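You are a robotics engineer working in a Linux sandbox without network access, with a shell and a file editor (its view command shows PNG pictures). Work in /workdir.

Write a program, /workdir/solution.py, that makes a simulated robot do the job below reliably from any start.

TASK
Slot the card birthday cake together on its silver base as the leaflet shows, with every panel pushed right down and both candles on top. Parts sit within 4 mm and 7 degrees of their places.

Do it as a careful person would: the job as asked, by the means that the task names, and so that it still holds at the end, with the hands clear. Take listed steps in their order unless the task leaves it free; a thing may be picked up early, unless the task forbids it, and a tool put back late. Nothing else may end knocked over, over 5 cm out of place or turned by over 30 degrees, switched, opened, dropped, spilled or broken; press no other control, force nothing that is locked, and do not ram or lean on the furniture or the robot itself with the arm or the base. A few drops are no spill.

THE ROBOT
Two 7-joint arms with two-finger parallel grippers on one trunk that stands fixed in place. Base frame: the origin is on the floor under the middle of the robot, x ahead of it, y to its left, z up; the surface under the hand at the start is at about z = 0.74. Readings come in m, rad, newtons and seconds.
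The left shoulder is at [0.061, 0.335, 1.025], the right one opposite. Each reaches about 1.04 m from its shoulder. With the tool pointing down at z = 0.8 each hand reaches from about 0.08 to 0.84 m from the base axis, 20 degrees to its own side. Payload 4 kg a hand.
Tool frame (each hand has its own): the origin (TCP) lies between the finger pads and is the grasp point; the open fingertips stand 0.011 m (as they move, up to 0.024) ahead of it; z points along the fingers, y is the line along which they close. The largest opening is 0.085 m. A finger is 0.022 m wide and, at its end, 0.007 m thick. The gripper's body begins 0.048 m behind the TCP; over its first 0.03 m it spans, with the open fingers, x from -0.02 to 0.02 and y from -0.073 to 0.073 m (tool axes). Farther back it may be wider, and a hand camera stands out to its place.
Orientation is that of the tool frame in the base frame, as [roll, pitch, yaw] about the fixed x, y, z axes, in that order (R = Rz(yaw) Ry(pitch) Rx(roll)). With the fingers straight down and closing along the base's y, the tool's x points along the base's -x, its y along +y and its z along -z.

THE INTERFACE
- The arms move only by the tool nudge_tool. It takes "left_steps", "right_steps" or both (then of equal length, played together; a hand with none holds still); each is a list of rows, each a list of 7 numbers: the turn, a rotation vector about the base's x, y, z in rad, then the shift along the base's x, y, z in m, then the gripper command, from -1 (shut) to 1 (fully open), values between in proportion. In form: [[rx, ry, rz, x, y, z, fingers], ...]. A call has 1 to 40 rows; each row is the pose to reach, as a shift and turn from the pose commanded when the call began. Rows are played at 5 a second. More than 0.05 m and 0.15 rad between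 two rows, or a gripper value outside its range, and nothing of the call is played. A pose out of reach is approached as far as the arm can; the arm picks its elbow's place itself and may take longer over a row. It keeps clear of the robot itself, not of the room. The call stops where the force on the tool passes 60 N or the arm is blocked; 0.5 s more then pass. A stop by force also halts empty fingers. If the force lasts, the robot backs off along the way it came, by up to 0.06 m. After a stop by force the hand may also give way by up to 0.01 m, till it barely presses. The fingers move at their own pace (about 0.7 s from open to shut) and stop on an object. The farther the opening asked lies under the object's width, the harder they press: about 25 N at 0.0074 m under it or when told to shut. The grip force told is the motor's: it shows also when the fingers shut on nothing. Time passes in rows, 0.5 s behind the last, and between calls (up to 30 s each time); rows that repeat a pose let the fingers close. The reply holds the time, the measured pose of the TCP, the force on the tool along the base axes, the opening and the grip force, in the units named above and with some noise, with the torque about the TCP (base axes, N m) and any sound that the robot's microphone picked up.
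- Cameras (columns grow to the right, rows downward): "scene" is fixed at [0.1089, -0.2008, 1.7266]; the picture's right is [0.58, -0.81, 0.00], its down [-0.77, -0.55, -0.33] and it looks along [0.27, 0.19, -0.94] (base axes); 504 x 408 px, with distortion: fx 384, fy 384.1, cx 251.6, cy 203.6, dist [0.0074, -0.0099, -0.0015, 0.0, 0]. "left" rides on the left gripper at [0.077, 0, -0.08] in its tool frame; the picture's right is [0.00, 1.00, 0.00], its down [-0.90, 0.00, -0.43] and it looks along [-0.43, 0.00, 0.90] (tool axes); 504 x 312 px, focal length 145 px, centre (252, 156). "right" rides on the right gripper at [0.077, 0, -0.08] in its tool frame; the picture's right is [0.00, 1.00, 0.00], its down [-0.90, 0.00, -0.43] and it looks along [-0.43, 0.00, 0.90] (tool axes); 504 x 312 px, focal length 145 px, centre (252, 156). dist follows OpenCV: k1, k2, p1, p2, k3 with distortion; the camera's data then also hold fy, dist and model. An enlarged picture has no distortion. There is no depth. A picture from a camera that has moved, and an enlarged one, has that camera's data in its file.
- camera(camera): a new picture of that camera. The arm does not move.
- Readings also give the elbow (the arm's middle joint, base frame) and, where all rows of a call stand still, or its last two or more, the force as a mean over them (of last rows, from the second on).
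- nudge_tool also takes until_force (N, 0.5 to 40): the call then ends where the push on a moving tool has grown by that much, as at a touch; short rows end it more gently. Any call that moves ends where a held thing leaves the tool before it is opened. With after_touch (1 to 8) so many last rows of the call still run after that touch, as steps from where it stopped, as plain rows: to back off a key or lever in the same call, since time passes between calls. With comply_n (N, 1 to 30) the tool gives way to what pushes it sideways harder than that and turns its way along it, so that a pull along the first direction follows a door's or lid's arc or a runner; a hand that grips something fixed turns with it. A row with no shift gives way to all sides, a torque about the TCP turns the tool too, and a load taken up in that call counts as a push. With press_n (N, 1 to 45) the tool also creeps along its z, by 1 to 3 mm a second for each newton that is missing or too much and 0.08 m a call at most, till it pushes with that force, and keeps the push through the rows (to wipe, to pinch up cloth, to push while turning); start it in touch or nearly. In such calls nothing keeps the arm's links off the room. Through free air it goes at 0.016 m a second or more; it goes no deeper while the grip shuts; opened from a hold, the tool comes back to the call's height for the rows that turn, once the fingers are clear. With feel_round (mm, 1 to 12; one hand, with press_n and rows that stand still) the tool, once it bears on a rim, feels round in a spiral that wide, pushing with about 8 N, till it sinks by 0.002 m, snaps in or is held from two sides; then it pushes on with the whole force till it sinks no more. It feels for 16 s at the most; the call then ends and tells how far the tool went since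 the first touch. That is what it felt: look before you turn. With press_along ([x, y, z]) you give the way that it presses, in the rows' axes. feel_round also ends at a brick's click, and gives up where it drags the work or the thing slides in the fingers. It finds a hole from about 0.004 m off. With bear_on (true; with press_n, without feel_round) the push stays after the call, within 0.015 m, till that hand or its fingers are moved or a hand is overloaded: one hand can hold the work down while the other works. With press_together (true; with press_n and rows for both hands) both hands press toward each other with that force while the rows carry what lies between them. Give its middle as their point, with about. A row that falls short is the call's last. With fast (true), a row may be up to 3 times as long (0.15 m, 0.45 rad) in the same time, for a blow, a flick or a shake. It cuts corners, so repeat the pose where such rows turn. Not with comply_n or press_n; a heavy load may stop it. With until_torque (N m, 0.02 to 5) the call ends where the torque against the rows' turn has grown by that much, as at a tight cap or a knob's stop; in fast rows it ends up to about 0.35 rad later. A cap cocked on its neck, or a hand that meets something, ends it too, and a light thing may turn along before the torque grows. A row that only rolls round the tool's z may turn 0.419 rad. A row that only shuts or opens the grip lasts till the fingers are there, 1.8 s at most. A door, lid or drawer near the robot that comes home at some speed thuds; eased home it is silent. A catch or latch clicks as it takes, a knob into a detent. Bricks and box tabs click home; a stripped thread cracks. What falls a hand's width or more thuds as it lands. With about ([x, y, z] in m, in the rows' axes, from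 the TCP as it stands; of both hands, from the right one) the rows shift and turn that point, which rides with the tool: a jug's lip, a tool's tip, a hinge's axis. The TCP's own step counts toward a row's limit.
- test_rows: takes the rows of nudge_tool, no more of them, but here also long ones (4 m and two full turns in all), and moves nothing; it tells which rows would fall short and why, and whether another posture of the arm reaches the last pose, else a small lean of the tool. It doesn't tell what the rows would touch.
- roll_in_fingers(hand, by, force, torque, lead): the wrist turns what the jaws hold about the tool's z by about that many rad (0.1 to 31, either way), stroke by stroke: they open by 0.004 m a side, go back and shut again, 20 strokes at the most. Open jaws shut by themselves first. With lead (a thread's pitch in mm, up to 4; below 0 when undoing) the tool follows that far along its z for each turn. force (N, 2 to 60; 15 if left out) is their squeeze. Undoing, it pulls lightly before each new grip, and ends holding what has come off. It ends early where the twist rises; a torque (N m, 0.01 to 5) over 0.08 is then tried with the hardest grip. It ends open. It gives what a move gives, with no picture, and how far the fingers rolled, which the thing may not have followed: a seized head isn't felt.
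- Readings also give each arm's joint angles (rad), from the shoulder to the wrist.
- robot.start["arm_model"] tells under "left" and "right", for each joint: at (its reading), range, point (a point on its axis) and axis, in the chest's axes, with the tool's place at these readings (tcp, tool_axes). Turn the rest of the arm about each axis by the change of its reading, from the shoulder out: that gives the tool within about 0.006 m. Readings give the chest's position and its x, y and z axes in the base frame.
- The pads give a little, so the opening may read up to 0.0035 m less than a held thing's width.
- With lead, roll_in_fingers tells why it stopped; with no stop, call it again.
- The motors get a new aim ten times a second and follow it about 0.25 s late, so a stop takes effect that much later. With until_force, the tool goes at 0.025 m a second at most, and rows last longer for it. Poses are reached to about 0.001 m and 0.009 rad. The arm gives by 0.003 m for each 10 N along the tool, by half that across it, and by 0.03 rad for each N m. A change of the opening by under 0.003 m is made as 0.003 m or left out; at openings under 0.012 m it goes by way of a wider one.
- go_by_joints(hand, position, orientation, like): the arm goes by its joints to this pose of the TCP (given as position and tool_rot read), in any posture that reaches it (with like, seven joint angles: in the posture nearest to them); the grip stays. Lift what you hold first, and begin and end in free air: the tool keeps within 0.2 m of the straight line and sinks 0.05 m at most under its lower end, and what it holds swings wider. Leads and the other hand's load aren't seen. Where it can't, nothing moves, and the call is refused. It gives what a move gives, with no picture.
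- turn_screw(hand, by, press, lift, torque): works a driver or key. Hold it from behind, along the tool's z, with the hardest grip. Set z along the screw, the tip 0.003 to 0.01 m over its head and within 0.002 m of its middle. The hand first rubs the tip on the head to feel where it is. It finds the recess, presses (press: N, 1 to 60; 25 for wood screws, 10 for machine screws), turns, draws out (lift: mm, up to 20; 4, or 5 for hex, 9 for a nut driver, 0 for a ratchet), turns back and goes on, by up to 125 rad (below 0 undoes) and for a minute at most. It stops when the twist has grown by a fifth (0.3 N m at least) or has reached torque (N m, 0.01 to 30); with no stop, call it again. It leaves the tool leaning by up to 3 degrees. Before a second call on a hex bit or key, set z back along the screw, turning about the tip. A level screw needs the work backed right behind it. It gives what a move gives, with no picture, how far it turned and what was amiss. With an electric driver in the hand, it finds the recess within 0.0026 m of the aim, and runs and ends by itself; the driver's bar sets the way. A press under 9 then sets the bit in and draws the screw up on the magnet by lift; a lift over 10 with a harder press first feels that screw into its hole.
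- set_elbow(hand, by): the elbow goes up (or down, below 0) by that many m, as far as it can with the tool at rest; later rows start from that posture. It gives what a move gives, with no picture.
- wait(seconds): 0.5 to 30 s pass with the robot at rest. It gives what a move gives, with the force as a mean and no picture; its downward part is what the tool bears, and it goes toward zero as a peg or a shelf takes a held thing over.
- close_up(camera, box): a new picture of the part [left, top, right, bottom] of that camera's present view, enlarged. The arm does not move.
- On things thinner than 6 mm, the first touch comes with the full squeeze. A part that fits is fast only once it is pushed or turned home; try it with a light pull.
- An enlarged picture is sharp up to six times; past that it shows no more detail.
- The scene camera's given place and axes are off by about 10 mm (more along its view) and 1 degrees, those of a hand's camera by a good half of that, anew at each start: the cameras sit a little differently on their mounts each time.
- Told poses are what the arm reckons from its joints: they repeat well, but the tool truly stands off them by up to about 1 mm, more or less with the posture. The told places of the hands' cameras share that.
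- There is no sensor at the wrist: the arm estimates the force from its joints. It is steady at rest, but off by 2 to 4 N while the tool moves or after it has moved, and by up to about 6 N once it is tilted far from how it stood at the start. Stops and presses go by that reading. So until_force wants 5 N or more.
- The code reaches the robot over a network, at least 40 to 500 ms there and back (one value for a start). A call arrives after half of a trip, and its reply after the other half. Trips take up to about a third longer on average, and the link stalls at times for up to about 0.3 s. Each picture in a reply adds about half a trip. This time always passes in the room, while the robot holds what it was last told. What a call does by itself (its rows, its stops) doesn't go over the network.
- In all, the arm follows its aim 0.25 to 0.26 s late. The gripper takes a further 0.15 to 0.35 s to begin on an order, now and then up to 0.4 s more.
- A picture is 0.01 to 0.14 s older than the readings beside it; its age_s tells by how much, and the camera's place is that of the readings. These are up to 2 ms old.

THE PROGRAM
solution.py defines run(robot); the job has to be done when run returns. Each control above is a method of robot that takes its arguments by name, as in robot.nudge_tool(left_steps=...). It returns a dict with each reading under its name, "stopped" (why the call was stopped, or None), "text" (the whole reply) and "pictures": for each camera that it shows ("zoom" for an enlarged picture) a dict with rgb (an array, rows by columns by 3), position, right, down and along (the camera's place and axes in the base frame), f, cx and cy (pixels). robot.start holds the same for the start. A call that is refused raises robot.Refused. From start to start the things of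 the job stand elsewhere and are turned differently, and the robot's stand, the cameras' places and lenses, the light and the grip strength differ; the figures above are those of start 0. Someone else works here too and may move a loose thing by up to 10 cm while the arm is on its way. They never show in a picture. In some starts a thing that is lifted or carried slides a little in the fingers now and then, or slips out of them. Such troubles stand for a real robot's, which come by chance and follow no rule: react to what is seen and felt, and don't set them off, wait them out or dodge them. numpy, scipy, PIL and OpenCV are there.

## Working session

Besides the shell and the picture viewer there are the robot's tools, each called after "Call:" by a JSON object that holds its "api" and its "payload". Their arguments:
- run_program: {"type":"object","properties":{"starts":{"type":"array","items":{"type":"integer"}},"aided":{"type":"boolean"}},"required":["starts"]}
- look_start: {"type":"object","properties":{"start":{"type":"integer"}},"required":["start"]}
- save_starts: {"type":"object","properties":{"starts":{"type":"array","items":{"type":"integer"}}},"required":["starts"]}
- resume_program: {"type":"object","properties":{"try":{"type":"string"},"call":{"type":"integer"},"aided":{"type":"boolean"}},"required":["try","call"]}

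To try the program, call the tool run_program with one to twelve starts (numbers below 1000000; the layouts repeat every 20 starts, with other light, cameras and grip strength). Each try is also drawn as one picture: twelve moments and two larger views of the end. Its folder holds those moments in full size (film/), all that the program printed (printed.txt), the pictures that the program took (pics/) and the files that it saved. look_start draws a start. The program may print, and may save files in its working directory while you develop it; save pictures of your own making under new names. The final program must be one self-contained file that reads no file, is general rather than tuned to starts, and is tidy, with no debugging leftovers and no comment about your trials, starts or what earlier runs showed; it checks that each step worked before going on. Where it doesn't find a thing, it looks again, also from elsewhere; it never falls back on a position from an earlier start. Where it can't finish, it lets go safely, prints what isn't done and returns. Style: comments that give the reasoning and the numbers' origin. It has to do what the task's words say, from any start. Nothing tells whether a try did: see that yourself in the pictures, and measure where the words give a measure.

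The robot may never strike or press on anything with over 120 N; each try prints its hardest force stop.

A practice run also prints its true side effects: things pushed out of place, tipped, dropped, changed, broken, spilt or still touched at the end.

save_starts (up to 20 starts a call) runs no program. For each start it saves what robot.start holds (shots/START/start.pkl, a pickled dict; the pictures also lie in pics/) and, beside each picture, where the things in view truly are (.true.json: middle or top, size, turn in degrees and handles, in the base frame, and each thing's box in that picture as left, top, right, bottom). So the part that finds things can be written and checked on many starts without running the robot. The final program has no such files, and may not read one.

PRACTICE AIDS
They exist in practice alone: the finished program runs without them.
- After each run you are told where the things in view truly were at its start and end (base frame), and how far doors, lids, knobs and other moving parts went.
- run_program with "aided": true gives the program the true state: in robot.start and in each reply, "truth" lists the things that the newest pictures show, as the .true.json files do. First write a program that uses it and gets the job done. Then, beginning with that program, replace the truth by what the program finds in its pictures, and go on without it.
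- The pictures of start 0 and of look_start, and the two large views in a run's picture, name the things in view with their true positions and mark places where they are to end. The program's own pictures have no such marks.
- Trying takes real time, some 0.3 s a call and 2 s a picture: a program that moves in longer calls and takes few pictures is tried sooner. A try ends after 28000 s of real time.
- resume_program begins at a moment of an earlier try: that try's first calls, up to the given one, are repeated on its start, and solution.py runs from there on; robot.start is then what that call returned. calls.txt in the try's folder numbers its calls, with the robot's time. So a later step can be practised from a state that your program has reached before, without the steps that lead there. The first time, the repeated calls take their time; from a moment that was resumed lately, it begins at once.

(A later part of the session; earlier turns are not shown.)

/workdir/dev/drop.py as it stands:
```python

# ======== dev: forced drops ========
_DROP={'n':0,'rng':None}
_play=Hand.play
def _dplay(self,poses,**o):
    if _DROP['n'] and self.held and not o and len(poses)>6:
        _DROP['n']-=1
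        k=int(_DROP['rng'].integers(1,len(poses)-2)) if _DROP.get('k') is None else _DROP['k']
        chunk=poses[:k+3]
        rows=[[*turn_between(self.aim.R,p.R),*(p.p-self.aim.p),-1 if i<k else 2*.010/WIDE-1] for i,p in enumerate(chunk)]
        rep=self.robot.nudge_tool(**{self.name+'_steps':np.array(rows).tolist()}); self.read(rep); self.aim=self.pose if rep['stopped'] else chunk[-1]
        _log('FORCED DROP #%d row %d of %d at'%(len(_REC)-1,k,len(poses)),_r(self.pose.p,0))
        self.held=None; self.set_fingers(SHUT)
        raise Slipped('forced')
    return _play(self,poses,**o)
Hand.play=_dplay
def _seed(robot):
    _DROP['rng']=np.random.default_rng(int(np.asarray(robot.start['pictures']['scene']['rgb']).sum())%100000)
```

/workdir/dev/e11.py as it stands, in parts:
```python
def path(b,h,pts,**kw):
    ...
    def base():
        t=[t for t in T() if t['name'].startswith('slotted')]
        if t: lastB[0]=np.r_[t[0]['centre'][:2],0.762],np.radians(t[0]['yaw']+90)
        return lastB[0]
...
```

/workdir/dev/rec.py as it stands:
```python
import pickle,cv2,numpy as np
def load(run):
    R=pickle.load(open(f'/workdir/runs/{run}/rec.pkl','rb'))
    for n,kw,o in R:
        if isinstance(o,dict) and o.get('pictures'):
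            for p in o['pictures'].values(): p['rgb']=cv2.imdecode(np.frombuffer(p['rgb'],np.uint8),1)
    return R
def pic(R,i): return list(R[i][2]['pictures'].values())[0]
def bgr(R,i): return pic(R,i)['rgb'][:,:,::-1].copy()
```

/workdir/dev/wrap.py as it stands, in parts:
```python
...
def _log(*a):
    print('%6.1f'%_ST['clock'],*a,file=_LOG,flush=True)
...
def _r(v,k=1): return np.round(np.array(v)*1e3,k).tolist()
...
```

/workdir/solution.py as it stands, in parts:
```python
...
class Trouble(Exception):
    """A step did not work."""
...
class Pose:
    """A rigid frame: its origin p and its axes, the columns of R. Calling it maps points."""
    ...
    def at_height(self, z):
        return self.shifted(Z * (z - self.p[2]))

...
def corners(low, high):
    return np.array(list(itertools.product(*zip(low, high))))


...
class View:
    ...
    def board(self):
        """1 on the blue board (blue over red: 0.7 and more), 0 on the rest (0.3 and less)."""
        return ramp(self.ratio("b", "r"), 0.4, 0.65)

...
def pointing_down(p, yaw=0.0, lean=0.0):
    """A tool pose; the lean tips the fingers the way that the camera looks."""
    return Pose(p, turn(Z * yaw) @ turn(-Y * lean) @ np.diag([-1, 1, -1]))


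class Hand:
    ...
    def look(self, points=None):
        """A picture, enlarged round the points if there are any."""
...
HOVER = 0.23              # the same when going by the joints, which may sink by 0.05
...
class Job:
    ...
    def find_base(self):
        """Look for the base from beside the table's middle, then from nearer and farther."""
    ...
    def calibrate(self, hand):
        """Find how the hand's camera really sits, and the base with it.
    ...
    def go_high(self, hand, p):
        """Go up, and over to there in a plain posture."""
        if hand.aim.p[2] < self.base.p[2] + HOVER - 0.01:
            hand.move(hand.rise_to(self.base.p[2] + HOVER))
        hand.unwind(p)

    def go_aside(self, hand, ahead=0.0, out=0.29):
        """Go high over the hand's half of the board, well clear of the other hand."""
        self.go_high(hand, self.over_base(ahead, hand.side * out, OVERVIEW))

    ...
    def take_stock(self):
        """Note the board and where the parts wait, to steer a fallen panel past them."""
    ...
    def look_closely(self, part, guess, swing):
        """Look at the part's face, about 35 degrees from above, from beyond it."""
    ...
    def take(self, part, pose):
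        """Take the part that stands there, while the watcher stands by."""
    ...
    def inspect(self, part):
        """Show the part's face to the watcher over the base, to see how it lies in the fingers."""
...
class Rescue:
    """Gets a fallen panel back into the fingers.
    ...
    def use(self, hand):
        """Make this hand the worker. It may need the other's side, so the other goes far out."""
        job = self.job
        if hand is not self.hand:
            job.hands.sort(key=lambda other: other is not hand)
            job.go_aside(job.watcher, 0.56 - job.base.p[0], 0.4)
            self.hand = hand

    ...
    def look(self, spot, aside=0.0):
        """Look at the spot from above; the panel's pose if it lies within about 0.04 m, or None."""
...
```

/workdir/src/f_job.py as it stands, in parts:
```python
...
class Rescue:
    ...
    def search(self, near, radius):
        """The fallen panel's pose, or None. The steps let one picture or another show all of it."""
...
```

View /workdir/runs/053_start61/film.png

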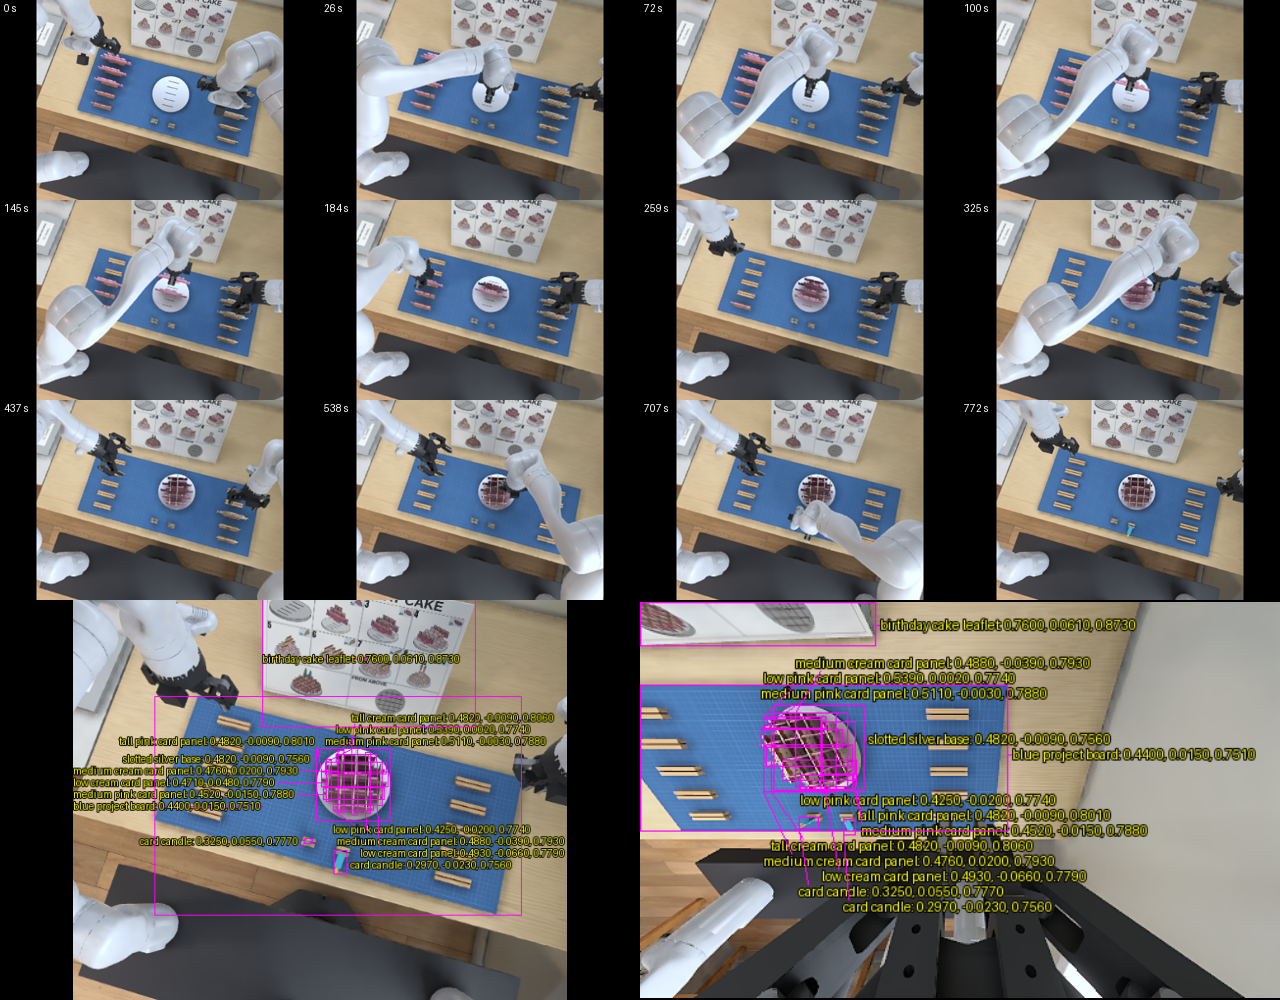

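```bash
cd /workdir && python - <<'E'
import glob,re,collections,os
takes=collections.Counter(); slips=collections.Counter(); seen=set(); rows=[]
for f in sorted(glob.glob('runs/*/log.txt')):
    run=f.split('/')[1]; last=None; n=0
    for l in open(f):
        m=re.search(r'#\d+ (take|regrip) (\w+ \w+|candle)',l)
        if m: last='candle' if 'candle' in m.group(2) else m.group(2).split()[1]; takes[last]+=1; n+=1
        if re.search('pinch True|scoop True',l): n+=1
        if 'STOP' in l and 'held thing left' in l:
            slips[last]+=1; rows.append((run,last,n,re.search(r'row (\d+)',l).group(1)))
print(takes,slips); print(rows)
E
python dev/t30.py 053_start61 "candle" 279 283 right | cut -c1-200; cat dev/t30.py dev/rs.sh; ls runs/053_start61/pics | tail -30 | head -12
```

```text
Counter({'pink': 411, 'cream': 227, 'candle': 50}) Counter({'pink': 12, 'cream': 5, None: 4, 'candle': 3})
[('014_start2', None, 0, '11'), ('014_start28', None, 0, '4'), ('014_start30', None, 0, '4'), ('014_start30', None, 0, '8'), ('027_start28', 'pink', 2, '10'), ('028_start102', 'candle', 11, '5'), ('028_start105', 'pink', 1, '12'), ('028_start106', 'candle', 12, '5'), ('028_start110', 'pink', 2, '5'), ('040_start7', 'pink', 2, '5'), ('040_start7', 'pink', 2, '4'), ('042_start11', 'pink', 5, '4'), ('043_start12', 'pink', 8, '6'), ('045_start14', 'pink', 5, '4'), ('045_start14', 'pink', 10, '8'), ('047_start26', 'pink', 2, '9'), ('047_start26', 'pink', 4, '4'), ('048_start21', 'cream', 8, '5'), ('051_start40', 'cream', 7, '10'), ('051_start40', 'cream', 9, '5'), ('052_start55', 'cream', 8, '7'), ('052_start55', 'cream', 14, '5'), ('052_start59', 'pink', 3, '12'), ('053_start61', 'candle', 11, '5')]
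279 nudge_ ['r'] [326, -26, 803] [180, 0, 90] w22.1 [0.8, -0.1, -0.1] None 
280 nudge_ ['r'] [326, -26, 803] [-180, 0, 90] w2.6 [-1.7, -0.5, -0.1] None 
281 nudge_ ['r'] [327, -26, 944] [180, 0, 90] w0.0 [0.7, 0.1, -0.2] None stopped in row 5 (right hand):
282 nudge_ ['r'] [482, -10, 962] [-180, 0, 12] w0.0 [1.2, -0.9, -0.6] None 
283 close_ [] [0, 0, 0] [0] w0.0 None None 
# call-by-call truth of one part
import sys,pickle,numpy as np
run,name,a,b=sys.argv[1],sys.argv[2],int(sys.argv[3]),int(sys.argv[4]); h=sys.argv[5] if len(sys.argv)>5 else 'left'
R=pickle.load(open(f'/workdir/runs/{run}/rec.pkl','rb'))
for i in range(a,b+1):
    n,k,o=R[i]
    if not isinstance(o,dict): continue
    p=np.array(o.get(h+'_position',[0,0,0])); T=[t for t in o.get('truth',[]) if t['name'].startswith(name)]
    t=min(T,key=lambda t:np.linalg.norm(t['centre']-p)) if T else None
    print(i,n[:6],[x[0] for x in k if x.endswith('steps')],(p*1e3).round().astype(int).tolist(),np.degrees(o.get(h+'_tool_rot',[0])).round().astype(int).tolist(),'w%.1f'%(o.get(h+'_width',0)*1e3),o.get(h+'_ft_force'),t and (t['centre'],t['yaw'],t['tilt']),(o.get('stopped') or '')[:30])
#!/bin/bash
# short rescue log of a run
python - "$@" <<'P'
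import sys,re
for run in sys.argv[1:]:
    print('==',run); on=False; none=0; push=''; line=''
    for l in open('/workdir/runs/%s/log.txt'%run):
        l=re.sub(r'\.0\b','',l.strip()); w=l.split()
        if 'FORCED' in l or 'slipped out' in l: on=True
        if not on or re.search(r'unwind|track_base|note |survey|TROUBLE #\d+ forced',l): continue
        if ' push short' in l: push+=' [%s%s]'%(w[4],'!' if w[-1]=='stop' else ''); continue
        if 'match_fallen None' in l or 'match_standing None' in l: none+=1; continue
        l=re.sub(r'^\S+ ','',l); l=re.sub(r' \([\d.]+s\)| panel| None| tyaw \S+| cost \d+| score','',l).replace(', ',',').replace('match_','').replace('floor ','')
        m=re.search(r' err \[(.*?)\]',l)
        if m: l=l.replace(m.group(0),' e%.0f'%sum(float(v)**2 for v in m.group(1).split(','))**.5)
        if none: l='(%d none) '%none+l
        if ' shove ' in l: print(l+push,end=' | ')
        elif re.search(' (lower|press_down|take|regrip) ',l) and 'False' not in l: pass
        else: print(l+push)
        none=0; push=''
        if re.search(r'#\d+ add ',l): on=False
P
353_zoom.json
353_zoom.png
357_zoom.json
357_zoom.png
359_zoom.json
359_zoom.png
367_zoom.json
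367_zoom.png
370_zoom.json
370_zoom.png
373_zoom.json
373_zoom.png
```

```bash
cd /workdir && python - <<'E'
import sys; sys.path.insert(0,'dev')
from rec import *
import cv2,numpy as np,re
R=load('053_start61'); ims=[bgr(R,i) for i in (275,277,286,288)]
R2=load('053_start60')
idx=[int(re.search(r'#(\d+)',l).group(1)) for l in open('runs/053_start60/log.txt') if 'see_candle' in l]
ims+= [bgr(R2,idx[0]),bgr(R2,idx[-1])]
ims=[cv2.copyMakeBorder(cv2.resize(im,None,fx=min(600/im.shape[1],480/im.shape[0]),fy=min(600/im.shape[1],480/im.shape[0]),interpolation=cv2.INTER_CUBIC),0,600,0,600,0)[:480,:600] for im in ims]
cv2.imwrite('view/a.png',np.vstack([np.hstack(ims[:3]),np.hstack(ims[3:])]))
E
```

```text
(no output)
```

View /workdir/view/a.png

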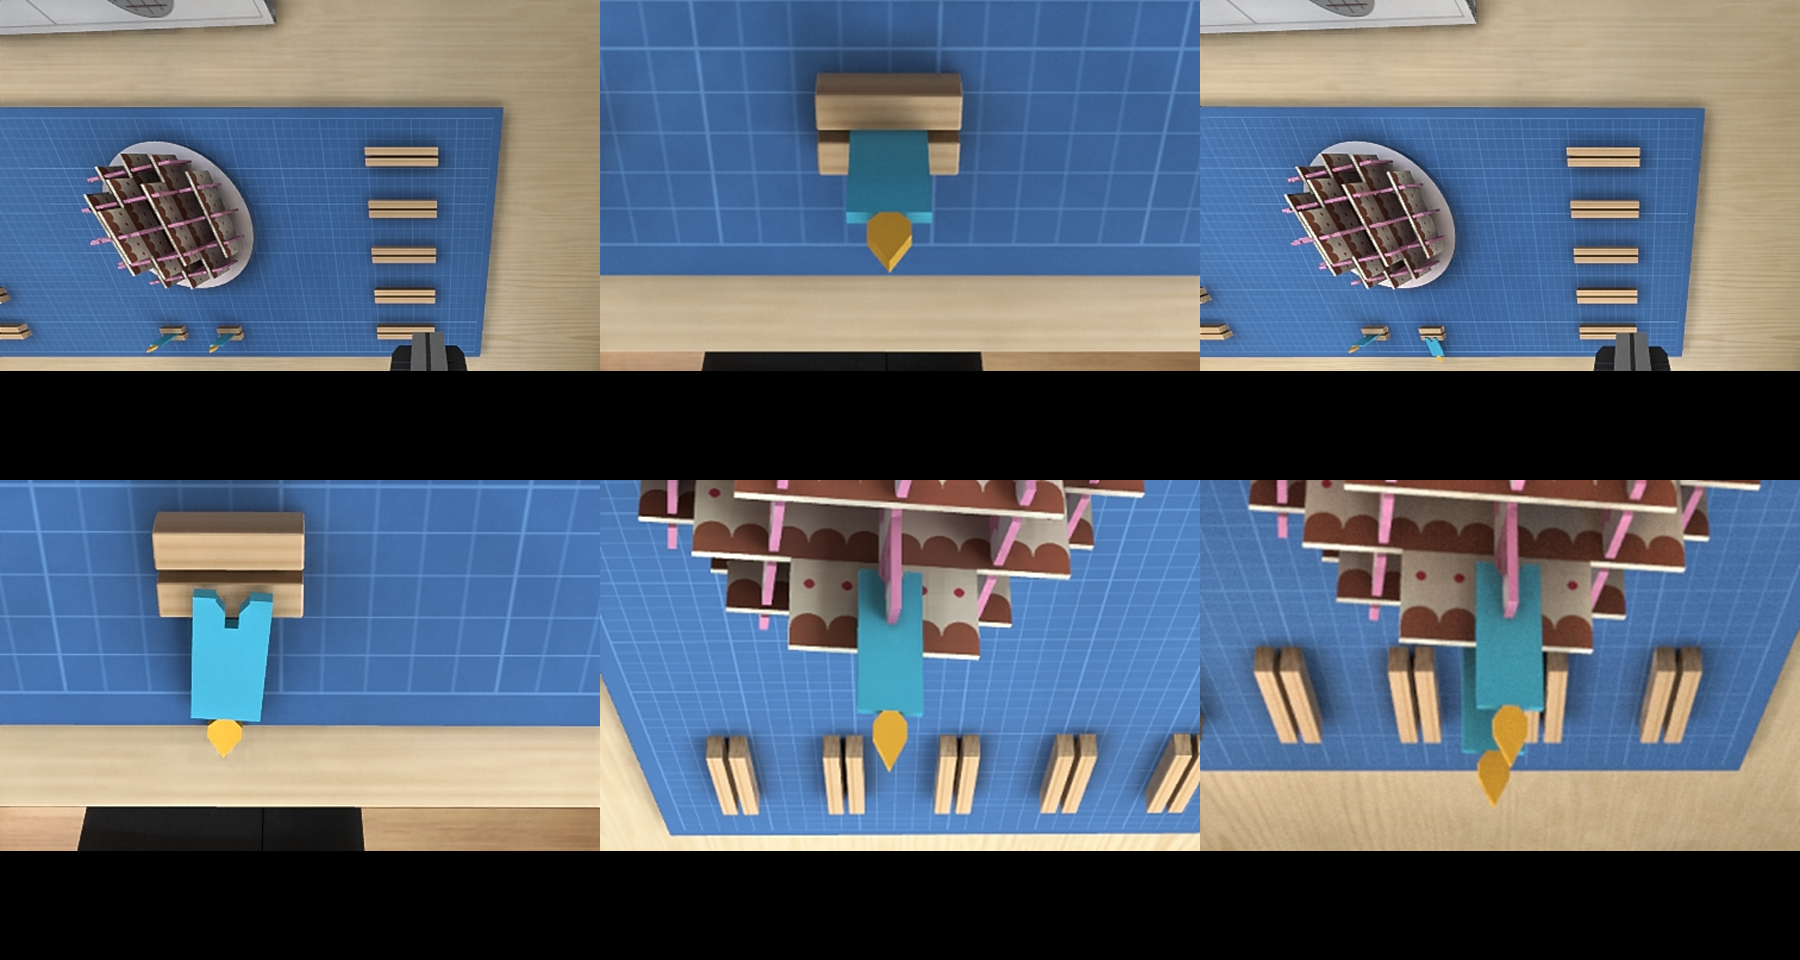

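```bash
cd /workdir && cp -r src old/src_v7 && cat > dev/x12.py <<'E'
# where do dropped candles land?
def _ddo(job):
    job.find_base(); job.calibrate(job.worker); job.go_aside(job.worker); job.calibrate(job.watcher); job.take_stock()
    job.todo=job.parts[10:]+job.parts[:10]; rng=_DROP['rng']
    for n,part in enumerate(job.parts[10:]):
        job.go_aside(job.watcher); job.go_aside(job.worker)
        guess=job.stands[part]; job.hands.sort(key=lambda h:-h.side*(guess.p[1]-job.base.p[1]))
        pose=job.look_closely(part,guess,0)
        if not pose: continue
        job.take(part,pose); _DROP['n']=1; _DROP['k']=int(rng.choice([1,1,1,2,2,3,4,5,6,7]))
        with suppress(Slipped): job.inspect(part)
        job.go_aside(job.watcher); job.go_aside(job.worker)
        r=Rescue(job,part); r.use(job.worker)
        for aside in (-.06,.06):
            spot=guess.p+X*.02; over=pointing_down(spot+Y*aside,r.hand.neutral)*Pose(-r.hand.camera.p)
            with suppress(job.robot.Refused,Trouble):
                job.go_high(r.hand,over.at_height(job.base.p[2]+HOVER).p); r.hand.look(np.r_[spot[:2],r.clutter.board]+corners([-0.11,-0.11,0],[0.11,0.11,0]))
        _log('LANDED #%d k'%(len(_REC)-1),_DROP['k'],'edge',_r(job.board[:,0].min()-guess.p[0],0),[(_r(np.array(t['centre'])-guess.p,0),t['yaw'],t['tilt']) for t in _ST['truth'] if 'candle' in t['name']])
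    raise Trouble('done')
Job.do=_ddo
_run2=run
def run(robot):
    _seed(robot); _run2(robot)
E
cat src/*.py dev/wrap.py dev/drop.py dev/x12.py > solution.py
```

```text
(no output)
```

Call:
{"api": "run_program", "payload": {"starts": [62,63,64,65,67,68,69,70,71,72], "aided": true}}

```text
start 62: the program ran to its end; ended at 131 s after 68 calls; force stops 0; side effects: none; picture: runs/054_start62/film.png
truly, at the start (base frame, m): low pink card panel middle [0.328, 0.305, 0.771], turned -90.0 degrees; medium pink card panel middle [0.497, 0.305, 0.785], turned -90.0 degrees; tall pink card panel middle [0.553, 0.305, 0.798], turned -90.0 degrees; medium pink card panel middle [0.441, 0.305, 0.785], turned -90.0 degrees; low pink card panel middle [0.384, 0.305, 0.771], turned -90.0 degrees; low cream card panel middle [0.384, -0.275, 0.767], turned -90.0 degrees; medium cream card panel middle [0.44, -0.275, 0.781], turned -90.0 degrees; tall cream card panel middle [0.552, -0.275, 0.794], turned -90.0 degrees; medium cream card panel middle [0.496, -0.275, 0.781], turned -90.0 degrees; low cream card panel middle [0.328, -0.275, 0.767], turned -90.0 degrees; card candle middle [0.325, 0.055, 0.777], turned -90.0 degrees; card candle middle [0.325, -0.025, 0.777], turned -90.0 degrees; birthday cake leaflet middle [0.751, -0.096, 0.873], turned -83.0 degrees; slotted silver base middle [0.465, 0.015, 0.756], turned -90.0 degrees; blue project board middle [0.44, 0.015, 0.751], turned -90.0 degrees
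truly, at the end (base frame, m): low pink card panel middle [0.328, 0.305, 0.771], turned -90.0 degrees; medium pink card panel middle [0.497, 0.305, 0.785], turned -90.0 degrees; tall pink card panel middle [0.553, 0.305, 0.798], turned -90.0 degrees; medium pink card panel middle [0.441, 0.305, 0.785], turned -90.0 degrees; low pink card panel middle [0.384, 0.305, 0.771], turned -90.0 degrees; low cream card panel middle [0.384, -0.275, 0.767], turned -90.0 degrees; medium cream card panel middle [0.44, -0.275, 0.781], turned -90.0 degrees; tall cream card panel middle [0.552, -0.275, 0.794], turned -90.0 degrees; medium cream card panel middle [0.496, -0.275, 0.781], turned -90.0 degrees; low cream card panel middle [0.328, -0.275, 0.767], turned -90.0 degrees; card candle middle [0.296, 0.054, 0.756], turned -90.0 degrees; card candle middle [0.354, -0.024, 0.757], turned -90.0 degrees; birthday cake leaflet middle [0.751, -0.096, 0.873], turned -83.0 degrees; slotted silver base middle [0.465, 0.015, 0.756], turned -90.0 degrees; blue project board middle [0.44, 0.015, 0.751], turned -90.0 degrees
The cake is not finished: done.
Not put in: candle, candle, tall pink panel, medium pink panel, medium pink panel, low pink panel, low pink panel, tall cream panel, medium cream panel, medium cream panel, low cream panel, low cream panel

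start 63: the program ran to its end; ended at 133 s after 68 calls; force stops 0; side effects: none; picture: runs/054_start63/film.png
truly, at the start (base frame, m): low pink card panel middle [0.328, 0.305, 0.771], turned -90.0 degrees; medium pink card panel middle [0.497, 0.305, 0.785], turned -90.0 degrees; tall pink card panel middle [0.553, 0.305, 0.798], turned -90.0 degrees; medium pink card panel middle [0.441, 0.305, 0.785], turned -90.0 degrees; low pink card panel middle [0.384, 0.305, 0.771], turned -90.0 degrees; low cream card panel middle [0.384, -0.275, 0.767], turned -90.0 degrees; medium cream card panel middle [0.44, -0.275, 0.781], turned -90.0 degrees; tall cream card panel middle [0.552, -0.275, 0.794], turned -90.0 degrees; medium cream card panel middle [0.496, -0.275, 0.781], turned -90.0 degrees; low cream card panel middle [0.328, -0.275, 0.767], turned -90.0 degrees; card candle middle [0.325, 0.055, 0.777], turned -90.0 degrees; card candle middle [0.325, -0.025, 0.777], turned -90.0 degrees; slotted silver base middle [0.465, 0.015, 0.756], turned -90.0 degrees; blue project board middle [0.44, 0.015, 0.751], turned -90.0 degrees; birthday cake leaflet middle [0.747, -0.07, 0.873], turned -98.0 degrees
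truly, at the end (base frame, m): low pink card panel middle [0.328, 0.305, 0.771], turned -90.0 degrees; medium pink card panel middle [0.497, 0.305, 0.785], turned -90.0 degrees; tall pink card panel middle [0.553, 0.305, 0.798], turned -90.0 degrees; medium pink card panel middle [0.441, 0.305, 0.785], turned -90.0 degrees; low pink card panel middle [0.384, 0.305, 0.771], turned -90.0 degrees; low cream card panel middle [0.384, -0.275, 0.767], turned -90.0 degrees; medium cream card panel middle [0.44, -0.275, 0.781], turned -90.0 degrees; tall cream card panel middle [0.552, -0.275, 0.794], turned -90.0 degrees; medium cream card panel middle [0.496, -0.275, 0.781], turned -90.0 degrees; low cream card panel middle [0.328, -0.275, 0.767], turned -90.0 degrees; card candle middle [0.354, 0.055, 0.757], turned -90.0 degrees; card candle middle [0.353, -0.025, 0.757], turned -90.0 degrees; birthday cake leaflet middle [0.747, -0.07, 0.873], turned -98.0 degrees; slotted silver base middle [0.465, 0.015, 0.756], turned -90.0 degrees; blue project board middle [0.44, 0.015, 0.751], turned -90.0 degrees
The cake is not finished: done.
Not put in: candle, candle, tall pink panel, medium pink panel, medium pink panel, low pink panel, low pink panel, tall cream panel, medium cream panel, medium cream panel, low cream panel, low cream panel

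start 64: the program ran to its end; ended at 146 s after 68 calls; force stops 0; side effects: none; picture: runs/054_start64/film.png
truly, at the start (base frame, m): low pink card panel middle [0.278, 0.355, 0.771], turned -90.0 degrees; medium pink card panel middle [0.447, 0.355, 0.785], turned -90.0 degrees; tall pink card panel middle [0.503, 0.355, 0.798], turned -90.0 degrees; medium pink card panel middle [0.391, 0.355, 0.785], turned -90.0 degrees; low pink card panel middle [0.334, 0.355, 0.771], turned -90.0 degrees; low cream card panel middle [0.334, -0.225, 0.767], turned -90.0 degrees; medium cream card panel middle [0.39, -0.225, 0.781], turned -90.0 degrees; tall cream card panel middle [0.502, -0.225, 0.794], turned -90.0 degrees; medium cream card panel middle [0.446, -0.225, 0.781], turned -90.0 degrees; low cream card panel middle [0.278, -0.225, 0.767], turned -90.0 degrees; card candle middle [0.275, 0.105, 0.777], turned -90.0 degrees; card candle middle [0.275, 0.025, 0.777], turned -90.0 degrees; slotted silver base middle [0.415, 0.065, 0.756], turned -90.0 degrees; birthday cake leaflet middle [0.684, 0.133, 0.873], turned -90.0 degrees; blue project board middle [0.39, 0.065, 0.751], turned -90.0 degrees
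truly, at the end (base frame, m): low pink card panel middle [0.278, 0.355, 0.771], turned -90.0 degrees; medium pink card panel middle [0.447, 0.355, 0.785], turned -90.0 degrees; tall pink card panel middle [0.503, 0.355, 0.798], turned -90.0 degrees; medium pink card panel middle [0.391, 0.355, 0.785], turned -90.0 degrees; low pink card panel middle [0.334, 0.355, 0.771], turned -90.0 degrees; low cream card panel middle [0.334, -0.225, 0.767], turned -90.0 degrees; medium cream card panel middle [0.39, -0.225, 0.781], turned -90.0 degrees; tall cream card panel middle [0.502, -0.225, 0.794], turned -90.0 degrees; medium cream card panel middle [0.446, -0.225, 0.781], turned -90.0 degrees; low cream card panel middle [0.278, -0.225, 0.767], turned -90.0 degrees; card candle middle [0.338, 0.104, 0.763], turned -69.0 degrees; card candle middle [0.247, 0.024, 0.756], turned -90.0 degrees; birthday cake leaflet middle [0.684, 0.133, 0.873], turned -90.0 degrees; slotted silver base middle [0.415, 0.065, 0.756], turned -90.0 degrees; blue project board middle [0.39, 0.065, 0.751], turned -90.0 degrees
The cake is not finished: done.
Not put in: candle, candle, tall pink panel, medium pink panel, medium pink panel, low pink panel, low pink panel, tall cream panel, medium cream panel, medium cream panel, low cream panel, low cream panel

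start 65: the program ran to its end; ended at 155 s after 78 calls; force stops 0; side effects: none; picture: runs/054_start65/film.png
truly, at the start (base frame, m): low pink card panel middle [0.278, 0.255, 0.771], turned -90.0 degrees; medium pink card panel middle [0.447, 0.255, 0.785], turned -90.0 degrees; tall pink card panel middle [0.503, 0.255, 0.798], turned -90.0 degrees; medium pink card panel middle [0.391, 0.255, 0.785], turned -90.0 degrees; low pink card panel middle [0.334, 0.255, 0.771], turned -90.0 degrees; low cream card panel middle [0.334, -0.325, 0.767], turned -90.0 degrees; medium cream card panel middle [0.39, -0.325, 0.781], turned -90.0 degrees; tall cream card panel middle [0.502, -0.325, 0.794], turned -90.0 degrees; medium cream card panel middle [0.446, -0.325, 0.781], turned -90.0 degrees; low cream card panel middle [0.278, -0.325, 0.767], turned -90.0 degrees; card candle middle [0.275, 0.005, 0.777], turned -90.0 degrees; card candle middle [0.275, -0.075, 0.777], turned -90.0 degrees; birthday cake leaflet middle [0.688, 0.094, 0.873], turned -94.0 degrees; slotted silver base middle [0.415, -0.035, 0.756], turned -90.0 degrees; blue project board middle [0.39, -0.035, 0.751], turned -90.0 degrees
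truly, at the end (base frame, m): low pink card panel middle [0.278, 0.255, 0.771], turned -90.0 degrees; medium pink card panel middle [0.447, 0.255, 0.785], turned -90.0 degrees; tall pink card panel middle [0.503, 0.255, 0.798], turned -90.0 degrees; medium pink card panel middle [0.391, 0.255, 0.785], turned -90.0 degrees; low pink card panel middle [0.334, 0.255, 0.771], turned -90.0 degrees; low cream card panel middle [0.334, -0.325, 0.767], turned -90.0 degrees; medium cream card panel middle [0.39, -0.325, 0.781], turned -90.0 degrees; tall cream card panel middle [0.502, -0.325, 0.794], turned -90.0 degrees; medium cream card panel middle [0.446, -0.325, 0.781], turned -90.0 degrees; low cream card panel middle [0.278, -0.325, 0.767], turned -90.0 degrees; card candle middle [0.246, 0.006, 0.756], turned -90.0 degrees; card candle middle [0.247, -0.077, 0.756], turned -90.0 degrees; birthday cake leaflet middle [0.688, 0.094, 0.873], turned -94.0 degrees; slotted silver base middle [0.415, -0.035, 0.756], turned -90.0 degrees; blue project board middle [0.39, -0.035, 0.751], turned -90.0 degrees
The cake is not finished: done.
Not put in: candle, candle, tall pink panel, medium pink panel, medium pink panel, low pink panel, low pink panel, tall cream panel, medium cream panel, medium cream panel, low cream panel, low cream panel

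start 67: the program ran to its end; ended at 137 s after 68 calls; force stops 0; side effects: none; picture: runs/054_start67/film.png
truly, at the start (base frame, m): low pink card panel middle [0.428, 0.305, 0.771], turned -90.0 degrees; medium pink card panel middle [0.597, 0.305, 0.785], turned -90.0 degrees; tall pink card panel middle [0.653, 0.305, 0.798], turned -90.0 degrees; medium pink card panel middle [0.541, 0.305, 0.785], turned -90.0 degrees; low pink card panel middle [0.484, 0.305, 0.771], turned -90.0 degrees; low cream card panel middle [0.484, -0.275, 0.767], turned -90.0 degrees; medium cream card panel middle [0.54, -0.275, 0.781], turned -90.0 degrees; tall cream card panel middle [0.652, -0.275, 0.794], turned -90.0 degrees; medium cream card panel middle [0.596, -0.275, 0.781], turned -90.0 degrees; low cream card panel middle [0.428, -0.275, 0.767], turned -90.0 degrees; card candle middle [0.425, 0.055, 0.777], turned -90.0 degrees; card candle middle [0.425, -0.025, 0.777], turned -90.0 degrees; slotted silver base middle [0.565, 0.015, 0.756], turned -90.0 degrees; blue project board middle [0.54, 0.015, 0.751], turned -90.0 degrees; birthday cake leaflet middle [0.851, -0.047, 0.873], turned -95.0 degrees
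truly, at the end (base frame, m): low pink card panel middle [0.428, 0.305, 0.771], turned -90.0 degrees; medium pink card panel middle [0.597, 0.305, 0.785], turned -90.0 degrees; tall pink card panel middle [0.653, 0.305, 0.798], turned -90.0 degrees; medium pink card panel middle [0.541, 0.305, 0.785], turned -90.0 degrees; low pink card panel middle [0.484, 0.305, 0.771], turned -90.0 degrees; low cream card panel middle [0.484, -0.275, 0.767], turned -90.0 degrees; medium cream card panel middle [0.54, -0.275, 0.781], turned -90.0 degrees; tall cream card panel middle [0.652, -0.275, 0.794], turned -90.0 degrees; medium cream card panel middle [0.596, -0.275, 0.781], turned -90.0 degrees; low cream card panel middle [0.428, -0.275, 0.767], turned -90.0 degrees; card candle middle [0.45, 0.048, 0.777], turned -73.0 degrees; card candle middle [0.465, -0.022, 0.757], turned -91.0 degrees; slotted silver base middle [0.565, 0.015, 0.756], turned -90.0 degrees; blue project board middle [0.54, 0.015, 0.751], turned -90.0 degrees; birthday cake leaflet middle [0.851, -0.047, 0.873], turned -95.0 degrees
The cake is not finished: done.
Not put in: candle, candle, tall pink panel, medium pink panel, medium pink panel, low pink panel, low pink panel, tall cream panel, medium cream panel, medium cream panel, low cream panel, low cream panel

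start 68: the program ran to its end; ended at 133 s after 68 calls; force stops 0; side effects: none; picture: runs/054_start68/film.png
truly, at the start (base frame, m): low pink card panel middle [0.428, 0.305, 0.771], turned -90.0 degrees; medium pink card panel middle [0.597, 0.305, 0.785], turned -90.0 degrees; tall pink card panel middle [0.653, 0.305, 0.798], turned -90.0 degrees; medium pink card panel middle [0.541, 0.305, 0.785], turned -90.0 degrees; low pink card panel middle [0.484, 0.305, 0.771], turned -90.0 degrees; low cream card panel middle [0.484, -0.275, 0.767], turned -90.0 degrees; medium cream card panel middle [0.54, -0.275, 0.781], turned -90.0 degrees; tall cream card panel middle [0.652, -0.275, 0.794], turned -90.0 degrees; medium cream card panel middle [0.596, -0.275, 0.781], turned -90.0 degrees; low cream card panel middle [0.428, -0.275, 0.767], turned -90.0 degrees; card candle middle [0.425, 0.055, 0.777], turned -90.0 degrees; card candle middle [0.425, -0.025, 0.777], turned -90.0 degrees; slotted silver base middle [0.565, 0.015, 0.756], turned -90.0 degrees; blue project board middle [0.54, 0.015, 0.751], turned -90.0 degrees; birthday cake leaflet middle [0.817, 0.012, 0.873], turned -90.0 degrees
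truly, at the end (base frame, m): low pink card panel middle [0.428, 0.305, 0.771], turned -90.0 degrees; medium pink card panel middle [0.597, 0.305, 0.785], turned -90.0 degrees; tall pink card panel middle [0.653, 0.305, 0.798], turned -90.0 degrees; medium pink card panel middle [0.541, 0.305, 0.785], turned -90.0 degrees; low pink card panel middle [0.484, 0.305, 0.771], turned -90.0 degrees; low cream card panel middle [0.484, -0.275, 0.767], turned -90.0 degrees; medium cream card panel middle [0.54, -0.275, 0.781], turned -90.0 degrees; tall cream card panel middle [0.652, -0.275, 0.794], turned -90.0 degrees; medium cream card panel middle [0.596, -0.275, 0.781], turned -90.0 degrees; low cream card panel middle [0.428, -0.275, 0.767], turned -90.0 degrees; card candle middle [0.397, 0.056, 0.756], turned -90.0 degrees; card candle middle [0.42, -0.02, 0.785], turned -92.0 degrees; slotted silver base middle [0.565, 0.015, 0.756], turned -90.0 degrees; blue project board middle [0.54, 0.015, 0.751], turned -90.0 degrees; birthday cake leaflet middle [0.817, 0.012, 0.873], turned -90.0 degrees
The cake is not finished: done.
Not put in: candle, candle, tall pink panel, medium pink panel, medium pink panel, low pink panel, low pink panel, tall cream panel, medium cream panel, medium cream panel, low cream panel, low cream panel

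start 69: the program ran to its end; ended at 171 s after 68 calls; force stops 0; side effects: none; picture: runs/054_start69/film.png
truly, at the start (base frame, m): low pink card panel middle [0.328, 0.305, 0.771], turned -90.0 degrees; medium pink card panel middle [0.497, 0.305, 0.785], turned -90.0 degrees; tall pink card panel middle [0.553, 0.305, 0.798], turned -90.0 degrees; medium pink card panel middle [0.441, 0.305, 0.785], turned -90.0 degrees; low pink card panel middle [0.384, 0.305, 0.771], turned -90.0 degrees; low cream card panel middle [0.384, -0.275, 0.767], turned -90.0 degrees; medium cream card panel middle [0.44, -0.275, 0.781], turned -90.0 degrees; tall cream card panel middle [0.552, -0.275, 0.794], turned -90.0 degrees; medium cream card panel middle [0.496, -0.275, 0.781], turned -90.0 degrees; low cream card panel middle [0.328, -0.275, 0.767], turned -90.0 degrees; card candle middle [0.325, 0.055, 0.777], turned -90.0 degrees; card candle middle [0.325, -0.025, 0.777], turned -90.0 degrees; slotted silver base middle [0.465, 0.015, 0.756], turned -90.0 degrees; blue project board middle [0.44, 0.015, 0.751], turned -90.0 degrees; birthday cake leaflet middle [0.744, 0.026, 0.873], turned -84.0 degrees
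truly, at the end (base frame, m): low pink card panel middle [0.328, 0.305, 0.771], turned -90.0 degrees; medium pink card panel middle [0.497, 0.305, 0.785], turned -90.0 degrees; tall pink card panel middle [0.553, 0.305, 0.798], turned -90.0 degrees; medium pink card panel middle [0.441, 0.305, 0.785], turned -90.0 degrees; low pink card panel middle [0.384, 0.305, 0.771], turned -90.0 degrees; low cream card panel middle [0.384, -0.275, 0.767], turned -90.0 degrees; medium cream card panel middle [0.44, -0.275, 0.781], turned -90.0 degrees; tall cream card panel middle [0.552, -0.275, 0.794], turned -90.0 degrees; medium cream card panel middle [0.496, -0.275, 0.781], turned -90.0 degrees; low cream card panel middle [0.328, -0.275, 0.767], turned -90.0 degrees; card candle middle [0.365, 0.043, 0.777], turned -63.0 degrees; card candle middle [0.296, -0.025, 0.756], turned -90.0 degrees; slotted silver base middle [0.465, 0.015, 0.756], turned -90.0 degrees; blue project board middle [0.44, 0.015, 0.751], turned -90.0 degrees
The cake is not finished: done.
Not put in: candle, candle, tall pink panel, medium pink panel, medium pink panel, low pink panel, low pink panel, tall cream panel, medium cream panel, medium cream panel, low cream panel, low cream panel

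start 70: the program ran to its end; ended at 134 s after 68 calls; force stops 0; side effects: none; picture: runs/054_start70/film.png
truly, at the start (base frame, m): low pink card panel middle [0.428, 0.255, 0.771], turned -90.0 degrees; medium pink card panel middle [0.597, 0.255, 0.785], turned -90.0 degrees; tall pink card panel middle [0.653, 0.255, 0.798], turned -90.0 degrees; medium pink card panel middle [0.541, 0.255, 0.785], turned -90.0 degrees; low pink card panel middle [0.484, 0.255, 0.771], turned -90.0 degrees; low cream card panel middle [0.484, -0.325, 0.767], turned -90.0 degrees; medium cream card panel middle [0.54, -0.325, 0.781], turned -90.0 degrees; tall cream card panel middle [0.652, -0.325, 0.794], turned -90.0 degrees; medium cream card panel middle [0.596, -0.325, 0.781], turned -90.0 degrees; low cream card panel middle [0.428, -0.325, 0.767], turned -90.0 degrees; card candle middle [0.425, 0.005, 0.777], turned -90.0 degrees; card candle middle [0.425, -0.075, 0.777], turned -90.0 degrees; slotted silver base middle [0.565, -0.035, 0.756], turned -90.0 degrees; blue project board middle [0.54, -0.035, 0.751], turned -90.0 degrees; birthday cake leaflet middle [0.859, -0.118, 0.873], turned -78.0 degrees
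truly, at the end (base frame, m): low pink card panel middle [0.428, 0.255, 0.771], turned -90.0 degrees; medium pink card panel middle [0.597, 0.255, 0.785], turned -90.0 degrees; tall pink card panel middle [0.653, 0.255, 0.798], turned -90.0 degrees; medium pink card panel middle [0.541, 0.255, 0.785], turned -90.0 degrees; low pink card panel middle [0.484, 0.255, 0.771], turned -90.0 degrees; low cream card panel middle [0.484, -0.325, 0.767], turned -90.0 degrees; medium cream card panel middle [0.54, -0.325, 0.781], turned -90.0 degrees; tall cream card panel middle [0.652, -0.325, 0.794], turned -90.0 degrees; medium cream card panel middle [0.596, -0.325, 0.781], turned -90.0 degrees; low cream card panel middle [0.428, -0.325, 0.767], turned -90.0 degrees; card candle middle [0.425, 0.005, 0.777], turned -90.0 degrees; card candle middle [0.425, -0.074, 0.777], turned -90.0 degrees; slotted silver base middle [0.565, -0.035, 0.756], turned -90.0 degrees; birthday cake leaflet middle [0.859, -0.118, 0.873], turned -78.0 degrees; blue project board middle [0.54, -0.035, 0.751], turned -90.0 degrees
The cake is not finished: done.
Not put in: candle, candle, tall pink panel, medium pink panel, medium pink panel, low pink panel, low pink panel, tall cream panel, medium cream panel, medium cream panel, low cream panel, low cream panel

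start 71: the program ran to its end; ended at 146 s after 68 calls; force stops 0; side effects: none; picture: runs/054_start71/film.png
truly, at the start (base frame, m): low pink card panel middle [0.328, 0.205, 0.771], turned -90.0 degrees; medium pink card panel middle [0.497, 0.205, 0.785], turned -90.0 degrees; tall pink card panel middle [0.553, 0.205, 0.798], turned -90.0 degrees; medium pink card panel middle [0.441, 0.205, 0.785], turned -90.0 degrees; low pink card panel middle [0.384, 0.205, 0.771], turned -90.0 degrees; low cream card panel middle [0.384, -0.375, 0.767], turned -90.0 degrees; medium cream card panel middle [0.44, -0.375, 0.781], turned -90.0 degrees; tall cream card panel middle [0.552, -0.375, 0.794], turned -90.0 degrees; medium cream card panel middle [0.496, -0.375, 0.781], turned -90.0 degrees; low cream card panel middle [0.328, -0.375, 0.767], turned -90.0 degrees; card candle middle [0.325, -0.045, 0.777], turned -90.0 degrees; card candle middle [0.325, -0.125, 0.777], turned -90.0 degrees; slotted silver base middle [0.465, -0.085, 0.756], turned -90.0 degrees; blue project board middle [0.44, -0.085, 0.751], turned -90.0 degrees; birthday cake leaflet middle [0.765, -0.023, 0.873], turned -76.0 degrees
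truly, at the end (base frame, m): low pink card panel middle [0.328, 0.205, 0.771], turned -90.0 degrees; medium pink card panel middle [0.497, 0.205, 0.785], turned -90.0 degrees; tall pink card panel middle [0.553, 0.205, 0.798], turned -90.0 degrees; medium pink card panel middle [0.441, 0.205, 0.785], turned -90.0 degrees; low pink card panel middle [0.384, 0.205, 0.771], turned -90.0 degrees; low cream card panel middle [0.384, -0.375, 0.767], turned -90.0 degrees; medium cream card panel middle [0.44, -0.375, 0.781], turned -90.0 degrees; tall cream card panel middle [0.552, -0.375, 0.794], turned -90.0 degrees; medium cream card panel middle [0.496, -0.375, 0.781], turned -90.0 degrees; low cream card panel middle [0.328, -0.375, 0.767], turned -90.0 degrees; card candle middle [0.387, -0.046, 0.762], turned -73.0 degrees; card candle middle [0.386, -0.127, 0.761], turned -112.0 degrees; slotted silver base middle [0.465, -0.085, 0.756], turned -90.0 degrees; blue project board middle [0.44, -0.085, 0.751], turned -90.0 degrees; birthday cake leaflet middle [0.765, -0.023, 0.873], turned -76.0 degrees
The cake is not finished: done.
Not put in: candle, candle, tall pink panel, medium pink panel, medium pink panel, low pink panel, low pink panel, tall cream panel, medium cream panel, medium cream panel, low cream panel, low cream panel

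start 72: the program ran to its end; ended at 150 s after 68 calls; force stops 0; side effects: none; picture: runs/054_start72/film.png
truly, at the start (base frame, m): low pink card panel middle [0.378, 0.405, 0.771], turned -90.0 degrees; medium pink card panel middle [0.547, 0.405, 0.785], turned -90.0 degrees; tall pink card panel middle [0.603, 0.405, 0.798], turned -90.0 degrees; medium pink card panel middle [0.491, 0.405, 0.785], turned -90.0 degrees; low pink card panel middle [0.434, 0.405, 0.771], turned -90.0 degrees; low cream card panel middle [0.434, -0.175, 0.767], turned -90.0 degrees; medium cream card panel middle [0.49, -0.175, 0.781], turned -90.0 degrees; tall cream card panel middle [0.602, -0.175, 0.794], turned -90.0 degrees; medium cream card panel middle [0.546, -0.175, 0.781], turned -90.0 degrees; low cream card panel middle [0.378, -0.175, 0.767], turned -90.0 degrees; card candle middle [0.375, 0.155, 0.777], turned -90.0 degrees; card candle middle [0.375, 0.075, 0.777], turned -90.0 degrees; slotted silver base middle [0.515, 0.115, 0.756], turned -90.0 degrees; blue project board middle [0.49, 0.115, 0.751], turned -90.0 degrees
truly, at the end (base frame, m): low pink card panel middle [0.378, 0.405, 0.771], turned -90.0 degrees; medium pink card panel middle [0.547, 0.405, 0.785], turned -90.0 degrees; tall pink card panel middle [0.603, 0.405, 0.798], turned -90.0 degrees; medium pink card panel middle [0.491, 0.405, 0.785], turned -90.0 degrees; low pink card panel middle [0.434, 0.405, 0.771], turned -90.0 degrees; low cream card panel middle [0.434, -0.175, 0.767], turned -90.0 degrees; medium cream card panel middle [0.49, -0.175, 0.781], turned -90.0 degrees; tall cream card panel middle [0.602, -0.175, 0.794], turned -90.0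 degrees; medium cream card panel middle [0.546, -0.175, 0.781], turned -90.0 degrees; low cream card panel middle [0.378, -0.175, 0.767], turned -90.0 degrees; card candle middle [0.412, 0.153, 0.751], turned -90.0 degrees; card candle middle [0.407, 0.075, 0.757], turned -90.0 degrees; slotted silver base middle [0.515, 0.115, 0.756], turned -90.0 degrees; blue project board middle [0.49, 0.115, 0.751], turned -90.0 degrees; birthday cake leaflet middle [0.806, 0.153, 0.873], turned -85.0 degrees
The cake is not finished: done.
Not put in: candle, candle, tall pink panel, medium pink panel, medium pink panel, low pink panel, low pink panel, tall cream panel, medium cream panel, medium cream panel, low cream panel, low cream panel
```

```bash
cd /workdir; grep -H LANDED runs/054*/log.txt | sed -e 's/runs.054_start//; s/.log.txt: *[0-9.]* LANDED//; s/\.0//g' | cut -c1-140; python - <<'E'
import sys,glob,re; sys.path.insert(0,'dev')
from rec import *
import cv2,numpy as np
ims=[]
for d in sorted(glob.glob('runs/054*')):
    R=load(d[5:]); i=[int(re.search(r'#(\d+)',l).group(1)) for l in open(d+'/log.txt') if 'LANDED' in l][-1]
    im=bgr(R,i); im=cv2.resize(im,None,fx=380/im.shape[1],fy=380/im.shape[1]); ims.append(cv2.copyMakeBorder(im,0,400,0,0,0)[:340])
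cv2.imwrite('view/a.png',np.vstack([np.hstack(ims[:5]),np.hstack(ims[5:])]))
E
```

```text
62 #48 k 1 edge -45 [([-30, 3, 6], -90, 106), ([-1, -76, 27], -90, 0)]
62 #66 k 2 edge -44 [([-29, 80, 6], -90, 106), ([29, 2, 7], -90, 102)]
63 #48 k 4 edge -48 [([27, 2, 6], -90, 102), ([-2, -78, 26], -90, 0)]
63 #66 k 1 edge -47 [([28, 81, 6], -90, 102), ([27, 1, 6], -90, 103)]
64 #48 k 7 edge -45 [([62, 1, 12], -69, 71), ([-1, -78, 26], -90, 0)]
64 #66 k 3 edge -44 [([62, 79, 12], -69, 71), ([-29, -1, 5], -90, 106)]
65 #58 k 4 edge -44 [([0, 80, 26], -90, 0), ([-28, -2, 5], -90, 106)]
65 #76 k 2 edge -45 [([-30, 3, 5], -90, 106), ([-29, -80, 5], -90, 106)]
67 #48 k 4 edge -43 [([-2, 82, 26], -90, 0), ([38, 5, 6], -91, 77)]
67 #66 k 5 edge -43 [([23, -5, 26], -73, 0), ([38, -75, 6], -91, 77)]
68 #48 k 2 edge -47 [([-29, 4, 6], -90, 106), ([-1, -77, 27], -90, 0)]
68 #66 k 4 edge -47 [([-29, 83, 6], -90, 106), ([-6, 7, 35], -92, 15)]
69 #48 k 7 edge -44 [([38, -9, 27], -63, 0), ([-2, -77, 27], -90, 0)]
69 #66 k 1 edge -44 [([39, 69, 27], -63, 0), ([-30, 1, 6], -90, 106)]
70 #48 k 2 edge -45 [([1, 83, 26], -90, 0), ([1, 4, 26], -90, 0)]
70 #66 k 4 edge -44 [([1, 3, 26], -90, 0), ([1, -76, 26], -90, 0)]
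71 #48 k 7 edge -43 [([64, 1, 11], -73, 72), ([2, -78, 26], -90, 0)]
71 #66 k 7 edge -43 [([64, 81, 11], -73, 72), ([63, -0, 10], -112, 74)]
72 #48 k 4 edge -46 [([35, 3, 1], -90, 90), ([-2, -75, 27], -90, 0)]
72 #66 k 4 edge -45 [([36, 82, 1], -90, 90), ([31, 4, 7], -90, 101)]
```

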